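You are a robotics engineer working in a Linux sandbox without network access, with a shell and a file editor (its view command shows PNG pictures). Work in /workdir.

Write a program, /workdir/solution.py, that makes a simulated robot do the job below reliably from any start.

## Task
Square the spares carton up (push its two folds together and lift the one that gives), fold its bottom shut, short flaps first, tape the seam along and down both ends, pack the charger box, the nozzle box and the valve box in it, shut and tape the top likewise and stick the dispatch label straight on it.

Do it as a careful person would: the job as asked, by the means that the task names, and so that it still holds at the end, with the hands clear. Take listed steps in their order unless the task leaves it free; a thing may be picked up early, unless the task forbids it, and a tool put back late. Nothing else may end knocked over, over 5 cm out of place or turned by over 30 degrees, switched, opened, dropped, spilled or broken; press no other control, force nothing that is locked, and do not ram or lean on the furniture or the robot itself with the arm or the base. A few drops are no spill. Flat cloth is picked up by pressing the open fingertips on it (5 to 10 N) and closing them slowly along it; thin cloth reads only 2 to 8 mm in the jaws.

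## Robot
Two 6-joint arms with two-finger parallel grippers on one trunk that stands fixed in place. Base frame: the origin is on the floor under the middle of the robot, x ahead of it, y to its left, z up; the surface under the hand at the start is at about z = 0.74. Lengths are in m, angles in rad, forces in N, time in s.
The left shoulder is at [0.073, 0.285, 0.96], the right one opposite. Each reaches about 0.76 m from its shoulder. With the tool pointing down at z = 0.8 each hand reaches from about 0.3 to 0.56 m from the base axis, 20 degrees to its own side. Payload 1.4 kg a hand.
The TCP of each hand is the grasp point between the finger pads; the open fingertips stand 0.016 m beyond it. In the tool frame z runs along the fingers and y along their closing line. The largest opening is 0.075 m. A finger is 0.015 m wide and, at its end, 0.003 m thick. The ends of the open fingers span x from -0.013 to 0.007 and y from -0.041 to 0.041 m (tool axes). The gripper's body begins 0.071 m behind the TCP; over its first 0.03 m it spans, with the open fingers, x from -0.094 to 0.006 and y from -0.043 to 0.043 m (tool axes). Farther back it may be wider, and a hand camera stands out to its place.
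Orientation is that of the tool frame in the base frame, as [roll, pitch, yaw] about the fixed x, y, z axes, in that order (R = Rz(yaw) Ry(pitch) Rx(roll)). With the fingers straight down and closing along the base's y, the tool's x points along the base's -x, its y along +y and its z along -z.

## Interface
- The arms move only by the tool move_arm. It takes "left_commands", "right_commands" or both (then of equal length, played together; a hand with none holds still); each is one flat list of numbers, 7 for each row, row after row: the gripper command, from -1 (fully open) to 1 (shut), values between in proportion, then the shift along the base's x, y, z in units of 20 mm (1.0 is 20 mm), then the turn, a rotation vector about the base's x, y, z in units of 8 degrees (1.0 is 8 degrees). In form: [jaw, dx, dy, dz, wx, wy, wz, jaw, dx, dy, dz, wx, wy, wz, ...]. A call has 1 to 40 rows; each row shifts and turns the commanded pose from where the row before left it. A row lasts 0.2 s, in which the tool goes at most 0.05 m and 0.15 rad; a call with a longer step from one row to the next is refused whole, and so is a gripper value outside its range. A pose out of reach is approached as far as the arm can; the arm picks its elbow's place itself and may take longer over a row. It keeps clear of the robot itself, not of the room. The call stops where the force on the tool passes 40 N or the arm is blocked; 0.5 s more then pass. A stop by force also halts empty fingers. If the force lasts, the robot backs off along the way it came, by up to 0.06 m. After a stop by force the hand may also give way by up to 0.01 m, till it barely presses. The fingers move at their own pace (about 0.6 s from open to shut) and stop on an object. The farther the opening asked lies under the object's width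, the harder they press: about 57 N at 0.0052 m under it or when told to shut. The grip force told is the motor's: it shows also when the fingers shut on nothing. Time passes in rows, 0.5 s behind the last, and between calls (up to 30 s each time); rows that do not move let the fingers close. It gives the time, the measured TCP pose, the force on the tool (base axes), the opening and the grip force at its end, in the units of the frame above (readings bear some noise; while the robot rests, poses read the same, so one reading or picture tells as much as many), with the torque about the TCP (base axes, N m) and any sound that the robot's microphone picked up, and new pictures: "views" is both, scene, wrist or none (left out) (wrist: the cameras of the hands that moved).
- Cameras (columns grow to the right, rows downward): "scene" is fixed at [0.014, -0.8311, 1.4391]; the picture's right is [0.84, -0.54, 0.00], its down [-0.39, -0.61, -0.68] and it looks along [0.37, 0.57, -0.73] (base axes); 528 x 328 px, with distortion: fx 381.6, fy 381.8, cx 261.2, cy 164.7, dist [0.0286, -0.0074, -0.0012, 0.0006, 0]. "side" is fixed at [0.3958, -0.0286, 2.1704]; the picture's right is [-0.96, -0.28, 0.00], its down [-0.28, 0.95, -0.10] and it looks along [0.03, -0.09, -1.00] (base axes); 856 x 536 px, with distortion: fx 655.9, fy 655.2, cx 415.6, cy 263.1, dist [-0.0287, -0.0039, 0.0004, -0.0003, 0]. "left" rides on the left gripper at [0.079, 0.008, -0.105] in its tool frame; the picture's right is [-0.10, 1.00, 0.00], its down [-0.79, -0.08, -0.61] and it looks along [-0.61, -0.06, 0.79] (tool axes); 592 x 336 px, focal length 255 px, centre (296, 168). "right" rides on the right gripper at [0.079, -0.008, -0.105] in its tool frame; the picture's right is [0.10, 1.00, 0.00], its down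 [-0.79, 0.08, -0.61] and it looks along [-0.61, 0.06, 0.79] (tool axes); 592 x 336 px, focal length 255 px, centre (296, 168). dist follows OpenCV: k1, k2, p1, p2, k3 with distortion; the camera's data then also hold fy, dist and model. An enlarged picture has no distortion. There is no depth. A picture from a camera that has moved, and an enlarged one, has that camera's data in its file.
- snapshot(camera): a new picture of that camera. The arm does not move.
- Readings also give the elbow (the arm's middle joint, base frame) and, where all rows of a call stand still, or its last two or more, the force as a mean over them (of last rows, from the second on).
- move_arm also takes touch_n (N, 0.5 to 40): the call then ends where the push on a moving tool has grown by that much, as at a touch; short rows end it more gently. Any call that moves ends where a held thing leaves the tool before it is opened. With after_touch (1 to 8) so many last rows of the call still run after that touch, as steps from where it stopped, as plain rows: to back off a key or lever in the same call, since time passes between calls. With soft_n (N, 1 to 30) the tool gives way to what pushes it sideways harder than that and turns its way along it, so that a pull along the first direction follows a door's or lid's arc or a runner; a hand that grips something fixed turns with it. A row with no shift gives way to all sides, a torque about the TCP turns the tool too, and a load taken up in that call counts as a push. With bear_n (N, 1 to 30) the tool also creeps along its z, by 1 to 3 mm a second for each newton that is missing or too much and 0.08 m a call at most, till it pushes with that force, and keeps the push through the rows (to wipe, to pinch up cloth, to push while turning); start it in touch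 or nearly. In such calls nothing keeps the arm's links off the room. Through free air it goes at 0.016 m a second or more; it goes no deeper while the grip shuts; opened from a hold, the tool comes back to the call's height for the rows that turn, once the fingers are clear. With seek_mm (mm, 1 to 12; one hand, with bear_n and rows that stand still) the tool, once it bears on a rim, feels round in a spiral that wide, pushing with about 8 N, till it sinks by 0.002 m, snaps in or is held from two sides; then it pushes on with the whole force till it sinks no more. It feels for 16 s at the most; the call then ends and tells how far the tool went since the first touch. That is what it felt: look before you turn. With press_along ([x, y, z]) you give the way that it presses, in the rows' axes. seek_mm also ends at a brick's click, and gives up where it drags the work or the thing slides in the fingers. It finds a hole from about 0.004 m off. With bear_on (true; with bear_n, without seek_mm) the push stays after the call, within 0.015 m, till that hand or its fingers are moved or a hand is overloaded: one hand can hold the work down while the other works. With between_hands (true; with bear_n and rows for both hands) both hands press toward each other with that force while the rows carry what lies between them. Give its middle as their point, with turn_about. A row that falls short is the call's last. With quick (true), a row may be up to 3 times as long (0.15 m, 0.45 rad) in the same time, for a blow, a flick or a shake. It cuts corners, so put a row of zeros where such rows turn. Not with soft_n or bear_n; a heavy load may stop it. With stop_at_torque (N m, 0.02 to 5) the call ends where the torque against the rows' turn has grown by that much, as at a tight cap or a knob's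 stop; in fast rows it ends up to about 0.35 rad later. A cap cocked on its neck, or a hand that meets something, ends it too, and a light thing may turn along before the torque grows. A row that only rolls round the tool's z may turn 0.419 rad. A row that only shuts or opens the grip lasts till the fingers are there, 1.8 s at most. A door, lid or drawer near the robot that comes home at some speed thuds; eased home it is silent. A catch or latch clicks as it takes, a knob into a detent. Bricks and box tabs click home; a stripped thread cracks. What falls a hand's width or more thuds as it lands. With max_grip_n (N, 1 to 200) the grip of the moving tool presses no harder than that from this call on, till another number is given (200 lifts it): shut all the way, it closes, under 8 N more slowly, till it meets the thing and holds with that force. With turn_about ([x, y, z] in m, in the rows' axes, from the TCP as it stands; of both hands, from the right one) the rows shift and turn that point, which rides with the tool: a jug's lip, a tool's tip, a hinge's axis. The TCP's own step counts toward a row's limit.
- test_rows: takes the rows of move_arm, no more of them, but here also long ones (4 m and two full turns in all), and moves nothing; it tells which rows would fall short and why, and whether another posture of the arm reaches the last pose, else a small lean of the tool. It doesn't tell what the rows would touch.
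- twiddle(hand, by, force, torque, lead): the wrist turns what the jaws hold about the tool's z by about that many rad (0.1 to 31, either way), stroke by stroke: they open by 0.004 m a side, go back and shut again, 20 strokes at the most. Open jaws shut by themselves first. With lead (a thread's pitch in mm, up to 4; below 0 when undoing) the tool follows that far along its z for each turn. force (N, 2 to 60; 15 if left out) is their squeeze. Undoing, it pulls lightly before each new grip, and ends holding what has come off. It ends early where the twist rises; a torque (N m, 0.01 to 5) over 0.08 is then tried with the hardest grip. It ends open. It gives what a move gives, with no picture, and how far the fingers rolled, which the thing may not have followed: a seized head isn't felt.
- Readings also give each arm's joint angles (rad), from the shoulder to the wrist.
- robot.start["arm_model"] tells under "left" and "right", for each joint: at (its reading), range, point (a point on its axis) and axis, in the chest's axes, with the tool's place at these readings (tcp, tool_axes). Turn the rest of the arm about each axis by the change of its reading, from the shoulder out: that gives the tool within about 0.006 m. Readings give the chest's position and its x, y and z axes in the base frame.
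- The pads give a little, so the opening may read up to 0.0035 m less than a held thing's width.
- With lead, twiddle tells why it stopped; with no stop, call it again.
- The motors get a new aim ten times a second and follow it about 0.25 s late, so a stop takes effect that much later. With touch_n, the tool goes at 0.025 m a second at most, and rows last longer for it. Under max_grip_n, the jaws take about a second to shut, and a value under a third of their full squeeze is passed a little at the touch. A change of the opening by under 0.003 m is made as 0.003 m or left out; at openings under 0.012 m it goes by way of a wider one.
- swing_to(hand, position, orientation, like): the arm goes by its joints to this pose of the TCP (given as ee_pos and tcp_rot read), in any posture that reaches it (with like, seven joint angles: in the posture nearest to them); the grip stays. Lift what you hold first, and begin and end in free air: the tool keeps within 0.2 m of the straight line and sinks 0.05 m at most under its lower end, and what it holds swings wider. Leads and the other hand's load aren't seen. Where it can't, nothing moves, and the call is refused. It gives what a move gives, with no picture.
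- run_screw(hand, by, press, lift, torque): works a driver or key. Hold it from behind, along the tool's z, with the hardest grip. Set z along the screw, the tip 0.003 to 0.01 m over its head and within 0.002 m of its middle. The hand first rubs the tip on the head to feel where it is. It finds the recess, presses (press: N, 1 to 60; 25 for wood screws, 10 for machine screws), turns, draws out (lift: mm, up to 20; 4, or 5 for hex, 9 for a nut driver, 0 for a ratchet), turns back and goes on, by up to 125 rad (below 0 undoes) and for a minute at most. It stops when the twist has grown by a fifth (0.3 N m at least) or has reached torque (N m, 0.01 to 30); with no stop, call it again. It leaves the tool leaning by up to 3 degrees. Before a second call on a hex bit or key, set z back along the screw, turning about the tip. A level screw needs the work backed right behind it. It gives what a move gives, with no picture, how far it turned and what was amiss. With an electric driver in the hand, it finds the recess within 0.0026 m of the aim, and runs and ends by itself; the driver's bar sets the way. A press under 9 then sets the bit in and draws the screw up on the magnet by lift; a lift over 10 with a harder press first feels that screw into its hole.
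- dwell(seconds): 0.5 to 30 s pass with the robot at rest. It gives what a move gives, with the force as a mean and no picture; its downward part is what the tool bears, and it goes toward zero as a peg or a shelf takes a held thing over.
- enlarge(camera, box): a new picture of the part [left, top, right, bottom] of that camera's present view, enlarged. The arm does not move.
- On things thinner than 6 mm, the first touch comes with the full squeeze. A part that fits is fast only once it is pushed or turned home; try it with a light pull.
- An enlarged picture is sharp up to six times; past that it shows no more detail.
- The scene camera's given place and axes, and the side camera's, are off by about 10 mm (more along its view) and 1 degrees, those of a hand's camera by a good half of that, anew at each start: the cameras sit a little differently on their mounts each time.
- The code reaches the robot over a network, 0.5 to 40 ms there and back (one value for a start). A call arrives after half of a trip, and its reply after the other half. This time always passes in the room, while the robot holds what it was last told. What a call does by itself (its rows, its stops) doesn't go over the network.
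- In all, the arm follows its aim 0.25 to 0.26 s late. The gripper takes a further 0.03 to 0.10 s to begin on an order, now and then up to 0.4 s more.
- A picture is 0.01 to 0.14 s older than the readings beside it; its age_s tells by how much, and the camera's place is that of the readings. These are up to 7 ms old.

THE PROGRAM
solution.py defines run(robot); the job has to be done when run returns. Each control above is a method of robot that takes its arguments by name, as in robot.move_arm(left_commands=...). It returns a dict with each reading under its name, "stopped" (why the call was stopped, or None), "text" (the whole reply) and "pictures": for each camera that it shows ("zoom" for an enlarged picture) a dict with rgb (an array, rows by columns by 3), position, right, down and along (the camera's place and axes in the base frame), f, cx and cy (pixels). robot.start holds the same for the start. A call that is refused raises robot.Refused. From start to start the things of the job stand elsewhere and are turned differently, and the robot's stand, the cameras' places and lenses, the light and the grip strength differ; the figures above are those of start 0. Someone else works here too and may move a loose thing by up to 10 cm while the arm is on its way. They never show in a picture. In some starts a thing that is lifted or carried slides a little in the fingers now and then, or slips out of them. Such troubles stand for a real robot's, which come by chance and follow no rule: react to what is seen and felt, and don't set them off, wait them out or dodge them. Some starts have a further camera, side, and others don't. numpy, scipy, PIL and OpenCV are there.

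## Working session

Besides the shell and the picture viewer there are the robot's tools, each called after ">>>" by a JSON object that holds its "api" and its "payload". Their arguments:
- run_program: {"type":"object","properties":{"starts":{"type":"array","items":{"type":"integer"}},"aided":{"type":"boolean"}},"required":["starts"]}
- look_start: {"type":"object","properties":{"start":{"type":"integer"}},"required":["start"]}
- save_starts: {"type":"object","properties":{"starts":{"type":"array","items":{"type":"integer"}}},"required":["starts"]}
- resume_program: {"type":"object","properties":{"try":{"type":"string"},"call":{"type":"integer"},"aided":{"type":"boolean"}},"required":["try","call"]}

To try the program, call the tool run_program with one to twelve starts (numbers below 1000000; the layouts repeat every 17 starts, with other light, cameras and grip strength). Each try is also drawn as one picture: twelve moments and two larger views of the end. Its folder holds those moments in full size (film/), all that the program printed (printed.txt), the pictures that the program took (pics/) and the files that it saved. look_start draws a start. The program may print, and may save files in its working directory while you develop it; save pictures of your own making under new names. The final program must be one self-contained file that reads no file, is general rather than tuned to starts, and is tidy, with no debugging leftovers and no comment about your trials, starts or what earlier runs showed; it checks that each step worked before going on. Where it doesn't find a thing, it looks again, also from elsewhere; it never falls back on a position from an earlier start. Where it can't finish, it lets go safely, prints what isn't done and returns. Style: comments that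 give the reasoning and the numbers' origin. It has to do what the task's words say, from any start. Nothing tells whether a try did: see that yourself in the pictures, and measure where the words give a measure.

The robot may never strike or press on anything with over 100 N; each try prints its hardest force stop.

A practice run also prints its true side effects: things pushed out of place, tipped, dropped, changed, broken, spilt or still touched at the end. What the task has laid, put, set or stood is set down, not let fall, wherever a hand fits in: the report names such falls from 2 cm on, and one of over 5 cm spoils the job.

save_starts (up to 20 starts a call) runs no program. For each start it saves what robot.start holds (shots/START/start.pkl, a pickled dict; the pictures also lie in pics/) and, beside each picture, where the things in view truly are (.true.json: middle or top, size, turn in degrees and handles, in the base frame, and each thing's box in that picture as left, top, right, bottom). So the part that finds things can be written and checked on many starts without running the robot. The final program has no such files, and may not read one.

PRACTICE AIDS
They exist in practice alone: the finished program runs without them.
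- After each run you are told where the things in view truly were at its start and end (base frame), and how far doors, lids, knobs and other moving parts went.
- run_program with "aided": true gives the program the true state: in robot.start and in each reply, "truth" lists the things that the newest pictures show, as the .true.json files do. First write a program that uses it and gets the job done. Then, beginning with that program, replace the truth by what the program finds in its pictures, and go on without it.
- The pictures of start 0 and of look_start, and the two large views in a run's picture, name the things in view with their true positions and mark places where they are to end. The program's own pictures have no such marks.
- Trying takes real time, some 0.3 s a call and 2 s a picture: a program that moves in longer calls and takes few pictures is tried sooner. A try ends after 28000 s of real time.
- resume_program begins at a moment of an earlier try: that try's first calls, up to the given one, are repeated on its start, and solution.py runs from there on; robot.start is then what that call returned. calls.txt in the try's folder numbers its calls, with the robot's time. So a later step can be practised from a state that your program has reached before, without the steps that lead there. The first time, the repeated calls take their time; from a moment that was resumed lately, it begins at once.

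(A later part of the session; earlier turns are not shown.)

```bash
cd /workdir; wc -l src/*.py dev/*.py; cat src/a_base.py src/b_arm.py
```

```text
   114 src/a_base.py
   356 src/b_arm.py
   249 src/c_vision.py
   153 src/d_things.py
   298 src/e_look.py
   268 src/f_square.py
    92 src/g_flaps.py
    13 src/z_job.py
   148 dev/base.py
    45 dev/calfit.py
    43 dev/calfit2.py
    52 dev/camfit.py
    12 dev/crop.py
    17 dev/dry.py
    21 dev/fake.py
    26 dev/fiterr.py
    33 dev/fitkin.py
    29 dev/geom.py
   105 dev/h.py
    38 dev/kin.py
    26 dev/layouts.py
    23 dev/off.py
    17 dev/ortho.py
   255 dev/rig2.py
    23 dev/search1.py
    24 dev/search2.py
    25 dev/search3.py
    23 dev/search4.py
    30 dev/search5.py
    23 dev/search6.py
    12 dev/search7.py
    14 dev/sheet.py
    27 dev/sph.py
    16 dev/survey.py
    12 dev/t1.py
    13 dev/t2.py
  2675 total
from contextlib import suppress

import cv2
import numpy as np
from scipy.ndimage import map_coordinates
from scipy.spatial import ConvexHull
from scipy.spatial.transform import Rotation

X, Y, Z = np.eye(3)
TABLE = 0.74                    # height of the work surface; the arms are calibrated against it
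HANDS = ("left", "right")


class Trouble(Exception):
    """A step did not work out."""


# ---------------------------------------------------------------------------------------------
# Small geometry. Lengths are in m; angles are in degrees, except joint angles and rotation vectors.
# ---------------------------------------------------------------------------------------------

def vec(*values):
    return np.array(values, float)


def norm(v):
    return np.linalg.norm(v, axis=-1)


def unit(v):
    return np.asarray(v, float) / norm(v)[..., None]


def sin(degrees):
    return np.sin(np.radians(degrees))


def cos(degrees):
    return np.cos(np.radians(degrees))


def wrap(degrees, period=360):
    return (degrees + period / 2) % period - period / 2


def bearing(v):
    return np.degrees(np.arctan2(v[1], v[0]))


def heading(yaw):
    return vec(cos(yaw), sin(yaw), 0)


def spin(axis, radians):
    """Rotation matrices about a unit axis, for one angle or an array of them."""
    x, y, z = axis
    k = np.array([[0, -z, y], [z, 0, -x], [-y, x, 0]])
    a = np.asarray(radians, float)[..., None, None]
    return np.eye(3) + np.sin(a) * k + (1 - np.cos(a)) * (k @ k)


def turn(axis, degrees):
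    return spin(unit(axis), np.radians(degrees))


def rotvec(R):
    return Rotation.from_matrix(R).as_rotvec()


def matrix(v):
    return Rotation.from_rotvec(v).as_matrix()


def frame(z, x):
    """Axes (as columns) with this z, and x as near as can be to the one given."""
    z = unit(z)
    x = unit(x - z * (x @ z))
    return np.column_stack([x, np.cross(z, x), z])


def beads(a, b, ra, rb, n):
    """A row of n spheres [x, y, z, radius] from a to b."""
    return np.linspace([*a, ra], [*b, rb], n)


SIGNS = np.array([[i, j, k] for i in (-1, 1) for j in (-1, 1) for k in (-1, 1)])


class Block:
    """An oriented box: an obstacle for the planner, and a part of a model for the cameras."""

    def __init__(self, centre, axes, size):
        self.centre, self.axes, self.half = np.asarray(centre, float), axes, np.asarray(size, float) / 2

    def corners(self):
        return self.centre + (SIGNS * self.half) @ self.axes.T

    def gap(self, spheres):
        d = np.abs((spheres[..., :3] - self.centre) @ self.axes) - self.half
        return norm(np.maximum(d, 0)) + np.minimum(d.max(-1), 0) - spheres[..., 3]

    def hides(self, eye, points):
        """Which points lie behind the block, seen from the eye."""
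        start, rays = (eye - self.centre) @ self.axes, (points - eye) @ self.axes + 1e-9
        a, b = (-self.half - start) / rays, (self.half - start) / rays
        return np.maximum(np.minimum(a, b).max(-1), 0) < np.minimum(np.maximum(a, b).min(-1), 0.98)

    def spheres(self, radius):
        """Spheres that fill the block, for when a hand carries it."""
        reach = np.maximum(self.half - 0.7 * radius, 0)
        grid = np.meshgrid(*[np.linspace(-r, r, int(np.ceil(1.4 * r / radius)) + 1) for r in reach])
        points = self.centre + np.stack(grid, -1).reshape(-1, 3) @ self.axes.T
        return np.c_[points, np.full(len(points), radius)]


# ---------------------------------------------------------------------------------------------
# The arms
# ---------------------------------------------------------------------------------------------

# Joint ranges and link lengths as robot.start["arm_model"] gives them (its third joint is a dummy).
RANGE = np.array([[-2.583, 3.019], [-1.535, 2.059], [0.035, 3.054], [-1.535, 1.535], [0.035, 3.106], [-2.059, 2.059]])
MOUNT, SHOULDER, UPPER, FORE, WRIST, HAND = vec(0.06, 0.3, 0.96), 0.02, 0.264, vec(0.245, 0, 0.06), 0.074, vec(0.1663, 0, -0.044)
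TOOL_AXES = np.column_stack([-Z, Y, X])
TIP = 0.016                     # the fingertips stand this far beyond the TCP
OPEN = 0.075
# Each joint acts as a spring with dry friction: it stops short of its aim by LAG (rad) and gives
# way by torque / STIFFNESS. Both follow from commanded against measured angles.
LAG = vec(0.006, 0.013, 0.013, 0.017, 0.017, 0.016)
STIFFNESS = vec(80, 80, 80, 10, 10, 10)
# Spread of what the readings do not show: the arm's mounting (shift, tilt), the zeros of its
# joints, and its camera's mounting (shift, tilt). These 18 numbers are found anew at each start.
ERROR_SPREAD = np.repeat([0.007, 0.02, 0.03, 0.03, 0.005, 0.01], 3)


def hand_spheres(opening):
    """The hand in tool axes: two wedge-shaped fingers, the body, and the camera on its stalk."""
    rows = []
    for s in (1, -1):
        y = s * opening / 2
        rows += [beads((-0.003, y + s * 0.002, 0.010), (-0.004, y + s * 0.011, -0.06), 0.008, 0.013, 6),
                 beads((-0.02, y + s * 0.005, -0.005), (-0.078, y + s * 0.011, -0.065), 0.007, 0.013, 5),
                 beads((-0.025, y + s * 0.008, -0.035), (-0.04, y + s * 0.011, -0.06), 0.012, 0.016, 2)]
    rows += [beads((x, -0.04, -0.088), (x, 0.04, -0.088), 0.021, 0.021, 3) for x in (-0.075, -0.044, -0.012)]
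    rows += [beads((-0.044, 0, -0.12), (-0.044, 0, -0.166), 0.038, 0.04, 3),
             beads((0.01, 0, -0.112), (0.06, 0, -0.112), 0.01, 0.01, 4), [[0.087, 0, -0.112, 0.026]]]
    return np.vstack(rows)


class Way:
    """A waypoint: the TCP's true pose, the jaws' opening (None keeps it) and the force to push with."""

    def __init__(self, p, R, jaw=None, push=(0, 0, 0)):
        self.p, self.R, self.jaw, self.push = np.asarray(p, float), R, jaw, np.asarray(push, float)

    def shifted(self, by, jaw=None):
        return Way(self.p + by, self.R, self.jaw if jaw is None else jaw)

    def back(self, distance, jaw=None):
        return self.shifted(-self.R[:, 2] * distance, jaw)


def tip_at(point, R, jaw=None, push=(0, 0, 0)):
    return Way(point - R[:, 2] * TIP, R, jaw, push)


def pointing(toward, tilt, roll=0):
    """Tool axes with the fingers tilted from straight down toward a bearing. At roll 0 the camera is on the low side."""
    return frame(heading(toward) * sin(tilt) - Z * cos(tilt), -heading(toward) * cos(tilt) - Z * sin(tilt)) @ turn(Z, roll)


class Arm:
    """Kinematics of one arm, and what is known of its state."""

    def __init__(self, name):
        self.name = name
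        self.side = 1 if name == "right" else -1
        self.mount = MOUNT * vec(1, -self.side, 1)
        self.error = np.zeros(18)
        self.q = self.aim = self.command = None     # measured joints, wanted joints, last commanded pose
        self.width = self.jaw = OPEN                # measured and wanted opening
        self.drift = np.zeros(6)                    # which way each joint last went, -1 to 1
        self.bias = np.zeros(6)                     # what is left of the joints' lag, near one pose
        self.push = np.zeros(3)
        self.let_go()

    def let_go(self):
        """Forget the held thing: its spheres, its weight (N) and middle, and the point that pushes (tool axes)."""
        self.cargo, self.weight, self.weight_at, self.point = np.zeros((0, 4)), 0.0, np.zeros(3), Z * TIP

    def holds(self):
        return self.width > self.jaw + 0.0012

    def chain(self, q):
        """TCP, tool axes, and the joints' places and axes as the readings have them; q may be a stack."""
        s = self.side
        q = np.moveaxis(np.asarray(q, float), -1, 0)
        R1 = spin(Z, s * q[0])
        R2, R3, R4 = (R1 @ spin(Y, a) for a in np.cumsum([q[1], q[2] - np.pi / 2, q[3]], axis=0))
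        R5 = R4 @ spin(Z, -s * (q[4] - np.pi / 2))
        R6 = R5 @ spin(X, s * q[5])
        shoulder = self.mount + R1[..., 0] * SHOULDER
        elbow = shoulder + R2[..., 2] * UPPER
        wrist = elbow + R3 @ FORE
        knuckle = wrist + R4[..., 0] * WRIST
        places = np.stack([self.mount + 0 * elbow, shoulder, elbow, wrist, knuckle, knuckle], -2)
        axes = np.stack([s * R1[..., 2], R1[..., 1], R1[..., 1], R1[..., 1], -s * R4[..., 2], s * R5[..., 0]], -2)
        return knuckle + R6 @ HAND, R6 @ TOOL_AXES, places, axes

    def solve(self, p, R):
        """Inverse of chain (elbow up): the joint angles, and how much reach is to spare."""
        s, fore = self.side, norm(FORE)
        knuckle = p - R @ TOOL_AXES.T @ HAND - self.mount
        pan = np.arctan2(knuckle[1], knuckle[0])
        R6 = spin(Z, -pan) @ R @ TOOL_AXES.T
        pitch = (np.arctan2(-R6[2, 0], R6[0, 0]) + 2) % (2 * np.pi) - 2
        yaw = np.arcsin(np.clip(R6[1, 0], -1, 1))
        rest = spin(Z, -yaw) @ spin(Y, -pitch) @ R6
        out, up = norm(knuckle[:2]) - SHOULDER - WRIST * np.cos(pitch), knuckle[2] + WRIST * np.sin(pitch)
        span = np.hypot(out, up)
        bend = np.arccos(np.clip((span ** 2 - UPPER ** 2 - fore ** 2) / (2 * UPPER * fore), -1, 1))
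        q2 = np.arctan2(out, up) - np.arctan2(fore * np.sin(bend), UPPER + fore * np.cos(bend))
        q3 = bend + np.arctan2(FORE[2], FORE[0])
        q = vec(s * pan, q2, q3, pitch - q2 - q3 + np.pi / 2, np.pi / 2 - s * yaw, s * np.arctan2(rest[2, 1], rest[1, 1]))
        return q, UPPER + fore - span

    def true(self, q=None, error=None):
        """Where the TCP, the tool axes and the joints truly are at these readings."""
        e = self.error if error is None else error
        p, R, places, _ = self.chain((self.q if q is None else q) + e[6:12])
        tilt, origin = matrix(e[3:6]), self.mount + e[:3]
        return origin + (p - self.mount) @ tilt.T, tilt @ R, origin + (places - self.mount) @ tilt.T

    def joints(self, way):
        """The readings at which the TCP is truly at way, and the reach to spare."""
        tilt = matrix(self.error[3:6])
        q, spare = self.solve(self.mount + (way.p - self.mount - self.error[:3]) @ tilt, tilt.T @ way.R)
        return q - self.error[6:12], spare

    def ease(self, q, spare=1.0):
        """How far (rad) a posture is from the joints' ends; below 0 it cannot be taken.
        Near its ends the fifth joint folds the hand against the wrist, so it keeps 0.25 more."""
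        margin = np.minimum(q - RANGE[:, 0], RANGE[:, 1] - q) - vec(0, 0, 0, 0, 0.25, 0)
        return np.minimum(margin.min(-1), 10 * spare)

    def here(self, jaw=None):
        """The pose that the hand was last sent to."""
        return Way(*self.true(self.aim)[:2], jaw)

    def spheres(self, q=None, opening=None, laden=True):
        """The arm as spheres: 15 from the shoulder to the wrist, then the hand and what it holds."""
        p, R, places = self.true(q)
        hand = np.vstack([hand_spheres(self.width if opening is None else opening), self.cargo[:None if laden else 0]])
        mix = np.vstack([np.linspace(np.eye(6)[i], np.eye(6)[i + 1], n) for i, n in ((1, 5), (2, 7), (3, 3))])
        radii = np.r_[np.linspace(0.055, 0.05, 5), np.linspace(0.048, 0.04, 7), [0.042] * 3, hand[:, 3]]
        centres = np.concatenate([mix @ places, p[..., None, :] + hand[:, :3] @ np.swapaxes(R, -1, -2)], -2)
        return np.concatenate([centres, np.broadcast_to(radii[:, None], centres.shape[:-1] + (1,))], -1)

    def levers(self, q, point):
        """Joint torques per newton (6 x 3) for a force at this point of the tool."""
        p, R, places, axes = self.chain(q)
        return np.cross(axes, p + R @ point - places)

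    def sag(self, q):
        return LAG * self.drift + self.bias + self.levers(q, self.weight_at) @ Z * self.weight / STIFFNESS

    def command_for(self, q, push):
        """The pose to ask for so that the soft joints come to rest at q and push with that force."""
        self.drift = np.clip(self.drift + (q - self.aim) / 0.003, -1, 1)
        self.aim, self.push = q, push
        q = q + self.sag(q) + self.levers(q, self.point) @ push / STIFFNESS
        return self.chain(np.clip(q, RANGE[:, 0] + 0.005, RANGE[:, 1] - 0.005))[:2]

    def felt(self):
        """The force that the tool exerts, from how far the joints stay behind their command."""
        torque = (self.solve(*self.command)[0] - self.q - self.sag(self.q)) * STIFFNESS
        doubt = LAG * STIFFNESS
        return np.linalg.lstsq(self.levers(self.q, self.point) / doubt[:, None], torque / doubt, rcond=None)[0]

    def miss(self):
        """From where the tool's pushing point should be to where it is."""
        (p, R, _), (p0, R0, _) = self.true(), self.true(self.aim)
        return p + R @ self.point - p0 - R0 @ self.point


def sphere_gap(a, b):
    """Least gap between each set of spheres in the stack a and the spheres b."""
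    square = (a[..., :3] ** 2).sum(-1)[..., None] + (b[..., :3] ** 2).sum(-1)[..., None, :] \
        - 2 * a[..., :3] @ np.swapaxes(b[..., :3], -1, -2)
    return (np.sqrt(np.maximum(square, 0)) - a[..., 3:] - b[..., None, :, 3]).min((-1, -2))


class Rig:
    """Moves both arms along true poses, and finds ways round obstacles."""

    def __init__(self, robot):
        self.robot = robot
        self.arms = {name: Arm(name) for name in HANDS}
        self.heard = ""
        self.random = np.random.default_rng(0)
        self.read(robot.start)
        self.restart()

    def read(self, reply):
        for name, arm in self.arms.items():
            if name + "_ee_pos" in reply:
                R = Rotation.from_euler("xyz", reply[name + "_tcp_rot"]).as_matrix()
                arm.q = arm.solve(np.array(reply[name + "_ee_pos"]), R)[0]
                arm.width = reply[name + "_gripper_width"]

    def restart(self):
        """At the start and after a stop, both hands' commands begin from the measured poses."""
        for arm in self.arms.values():
            arm.aim, arm.command = arm.q, arm.chain(arm.q)[:2]
            arm.drift, arm.bias, arm.push = np.zeros(6), np.zeros(6), np.zeros(3)

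    def call(self, control, **arguments):
        try:
            reply = getattr(self.robot, control)(**arguments)
        except self.robot.Refused as refusal:
            raise Trouble(f"{control} was refused: {refusal}")
        self.read(reply)
        self.heard += reply["text"]
        return reply

    def play(self, tracks, **options):
        """Send tracks of (joints, opening, push), one sample for each 0.2 s, as rows of move_arm."""
        count = len(next(iter(tracks.values())))
        rows = {name: [] for name in tracks}
        for i in range(count):
            steps = {}
            for name, track in tracks.items():
                arm = self.arms[name]
                q, arm.jaw, push = track[i]
                before, arm.command = arm.command, arm.command_for(q, push)
                steps[name] = arm.command[0] - before[0], rotvec(arm.command[1] @ before[1].T)
            # A row may go 0.05 m and 0.15 rad; its units are 20 mm and 8 degrees.
            parts = int(max(max(norm(d) / 0.049, norm(r) / 0.148) for d, r in steps.values())) + 1
            for name, (d, r) in steps.items():
                rows[name] += [[1 - 2 * self.arms[name].jaw / OPEN, *(d / parts / 0.02), *(r / parts / np.radians(8))]] * parts
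            if i == count - 1 or len(rows[name]) > 35:
                reply = self.call("move_arm", **{n + "_commands": np.ravel(r).tolist() for n, r in rows.items()}, **options)
                rows = {name: [] for name in tracks}
                if reply["stopped"]:
                    self.restart()
                    raise Trouble("a move was stopped: " + reply["stopped"])
                # Rows that fall short leave the command where the arm got to.
                for arm in [self.arms[name] for name in tracks if name + " hand out of reach" in reply["text"]]:
                    short = norm(arm.miss())
                    arm.aim = arm.q
                    arm.command = arm.command_for(arm.q, arm.push)
                    if short > 0.02:
                        raise Trouble(f"the {arm.name} arm fell short")

    def move(self, speed=0.1, swivel=35, rate=20, wait=0, **ways):
        """Straight moves through waypoints (left=..., right=...), the hands keeping step with each other."""
        ways = {name: way if isinstance(way, list) else [way] for name, way in ways.items()}
        last = {name: Way(*self.arms[name].true(self.arms[name].aim)[:2], self.arms[name].jaw, self.arms[name].push)
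                for name in ways}
        tracks = {name: [] for name in ways}
        for i in range(max(map(len, ways.values()))):
            legs = {name: (last[name], way[min(i, len(way) - 1)]) for name, way in ways.items()}
            seconds = max(max(norm(b.p - a.p) / speed, np.degrees(norm(rotvec(b.R @ a.R.T))) / swivel, norm(b.push - a.push) / rate)
                          for a, b in legs.values())
            count = int(seconds / 0.2 - 1e-6) + 1
            for name, (a, b) in legs.items():
                arm, jaw = self.arms[name], a.jaw if b.jaw is None else b.jaw
                for f in np.arange(1, count + 1) / count:
                    q, spare = arm.joints(Way(a.p + f * (b.p - a.p), matrix(f * rotvec(b.R @ a.R.T)) @ a.R))
                    if arm.ease(q, spare) < -0.15:
                        raise Trouble(f"the {name} arm cannot reach {np.round(b.p, 2)}")
                    tracks[name].append((q, jaw, a.push + f * (b.push - a.push)))
                last[name] = Way(b.p, b.R, jaw, b.push)
        # The spheres are about 10 mm fatter than the arms.
        gap = sphere_gap(*[arm.spheres(np.array([arm.aim] + [q for q, _, _ in tracks.get(name, [])])) for name, arm in self.arms.items()])
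        if gap.min() < min(gap[0] - 0.003, -0.012):
            raise Trouble("the arms would meet")
        self.play({name: track + track[-1:] * round(wait / 0.2) for name, track in tracks.items()})

    def grip(self, name, opening, force=200):
        """Work the jaws of a hand that stands still; gives the opening reached."""
        arm = self.arms[name]
        self.play({name: [(arm.aim, opening, arm.push)] * 4}, max_grip_n=force)
        return arm.width

    def trim(self, *names):
        """Take out what friction has left of the error, before fine work near this pose."""
        for name in names:
            arm = self.arms[name]
            short = arm.aim - arm.q
            # A joint that has to go back must first cross its friction band.
            back = (np.abs(short) > 0.004) & (short * arm.drift < 0)
            arm.drift[back] = np.sign(short[back])
            arm.bias += short * np.where(back, 0.5, 1)
        self.play({name: [(self.arms[name].aim, self.arms[name].jaw, self.arms[name].push)] for name in names})

    def clearance(self, name, q, blocks, opening=None, touched=None):
        """Least gap, for a stack of postures, to the table, the blocks, the arm's own links and the other arm.
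        For work on the blocks in touched, the fingers' last 3 cm may touch those and the table, the rest may
        brush them, and the other arm is left out."""
        arm = self.arms[name]
        body = spheres = arm.spheres(q, opening)
        gaps = [block.gap(spheres[..., 3:, :]).min(-1) for block in blocks] + [sphere_gap(spheres[..., 15:, :], spheres[..., :9, :])]
        if touched is None:
            gaps.append(sphere_gap(spheres, self.arms[HANDS[name == "left"]].spheres()))
        else:
            body = np.delete(spheres, 15 + np.flatnonzero(hand_spheres(0)[:, 2] > TIP - 0.04), axis=-2)
            gaps += [block.gap(body).min(-1) + 0.006 for block in touched]
        return np.min(gaps + [(body[..., 2] - body[..., 3]).min(-1) - TABLE], axis=0)

    def route(self, name, goal, blocks, opening):
        """Joint postures from here to goal that keep 25 mm clear; nearer only where the ends are."""
        arm = self.arms[name]
        ends = np.array([arm.aim, goal])
        end_gap = self.clearance(name, ends, blocks, opening)

        def free(a, b):
            q = np.linspace(a, b, int(np.abs(b - a).max() / 0.04) + 2)
            wanted = (end_gap - 0.004 + 0.04 * np.abs(q[:, None] - ends).max(-1)).min(-1)
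            return (self.clearance(name, q, blocks, opening) >= np.minimum(wanted, 0.025)).all()

        if free(*ends):
            return list(ends)
        # Two trees of postures grow from the ends till they meet; then corners are cut.
        trees = [[(q, None)] for q in ends]
        for i in range(1500):
            tree, facing = trees[i % 2], trees[1 - i % 2]
            target = np.clip(ends[i % 2] + self.random.normal(0, self.random.choice([0.2, 0.5, 1.0]), 6), *RANGE.T)
            near = min(tree, key=lambda node: norm(node[0] - target))
            q = near[0] + (target - near[0]) * min(1, 0.6 / norm(target - near[0]))
            if arm.ease(q) < 0.1 or not free(near[0], q):
                continue
            tree.append((q, near))
            met = min(facing, key=lambda node: norm(node[0] - q))
            if free(q, met[0]):
                break
        else:
            raise Trouble(f"no free way for the {name} arm")
        path = []
        for node in (tree[-1], met)[::1 - 2 * (i % 2)]:
            path.reverse()
            while node:
                path.append(node[0])
                node = node[1]
        for _ in range(60):
            if len(path) > 2:
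                i, j = np.sort(self.random.choice(len(path) - 1, 2, replace=False))
                a, b = (path[k] + (path[k + 1] - path[k]) * self.random.random() for k in (i, j))
                if free(a, b):
                    path[i + 1:j + 1] = [a, b]
        return path

    def travel(self, name, goal, blocks, jaw=None, pace=1.0):
        """Go through free air to a waypoint or a posture."""
        arm = self.arms[name]
        if isinstance(goal, Way):
            jaw = goal.jaw if jaw is None else jaw
            goal, spare = arm.joints(goal)
            if arm.ease(goal, spare) < -0.15:
                raise Trouble(f"the {name} arm cannot reach its goal")
        jaw = arm.jaw if jaw is None else jaw
        path = self.route(name, goal, blocks, max(jaw, arm.width))
        dense = np.vstack([np.linspace(a, b, 20) for a, b in zip(path, path[1:])])
        p, R = arm.chain(dense)[:2]
        # 0.2 m/s and 0.65 rad/s stay within what a row allows.
        seconds = np.r_[0, np.cumsum(np.maximum(norm(np.diff(p, axis=0)) / 0.2, norm(rotvec(R[1:] @ np.swapaxes(R[:-1], 1, 2))) / 0.65))] / pace
        times = np.linspace(0, seconds[-1], int(seconds[-1] / 0.2) + 2)[1:]
        arm.bias = np.zeros(6)
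        track = [(q, jaw, np.zeros(3)) for q in np.column_stack([np.interp(times, seconds, c) for c in dense.T])]
        self.play({name: track + track[-1:] * 3})       # the arm takes 0.6 s more to come to rest
```

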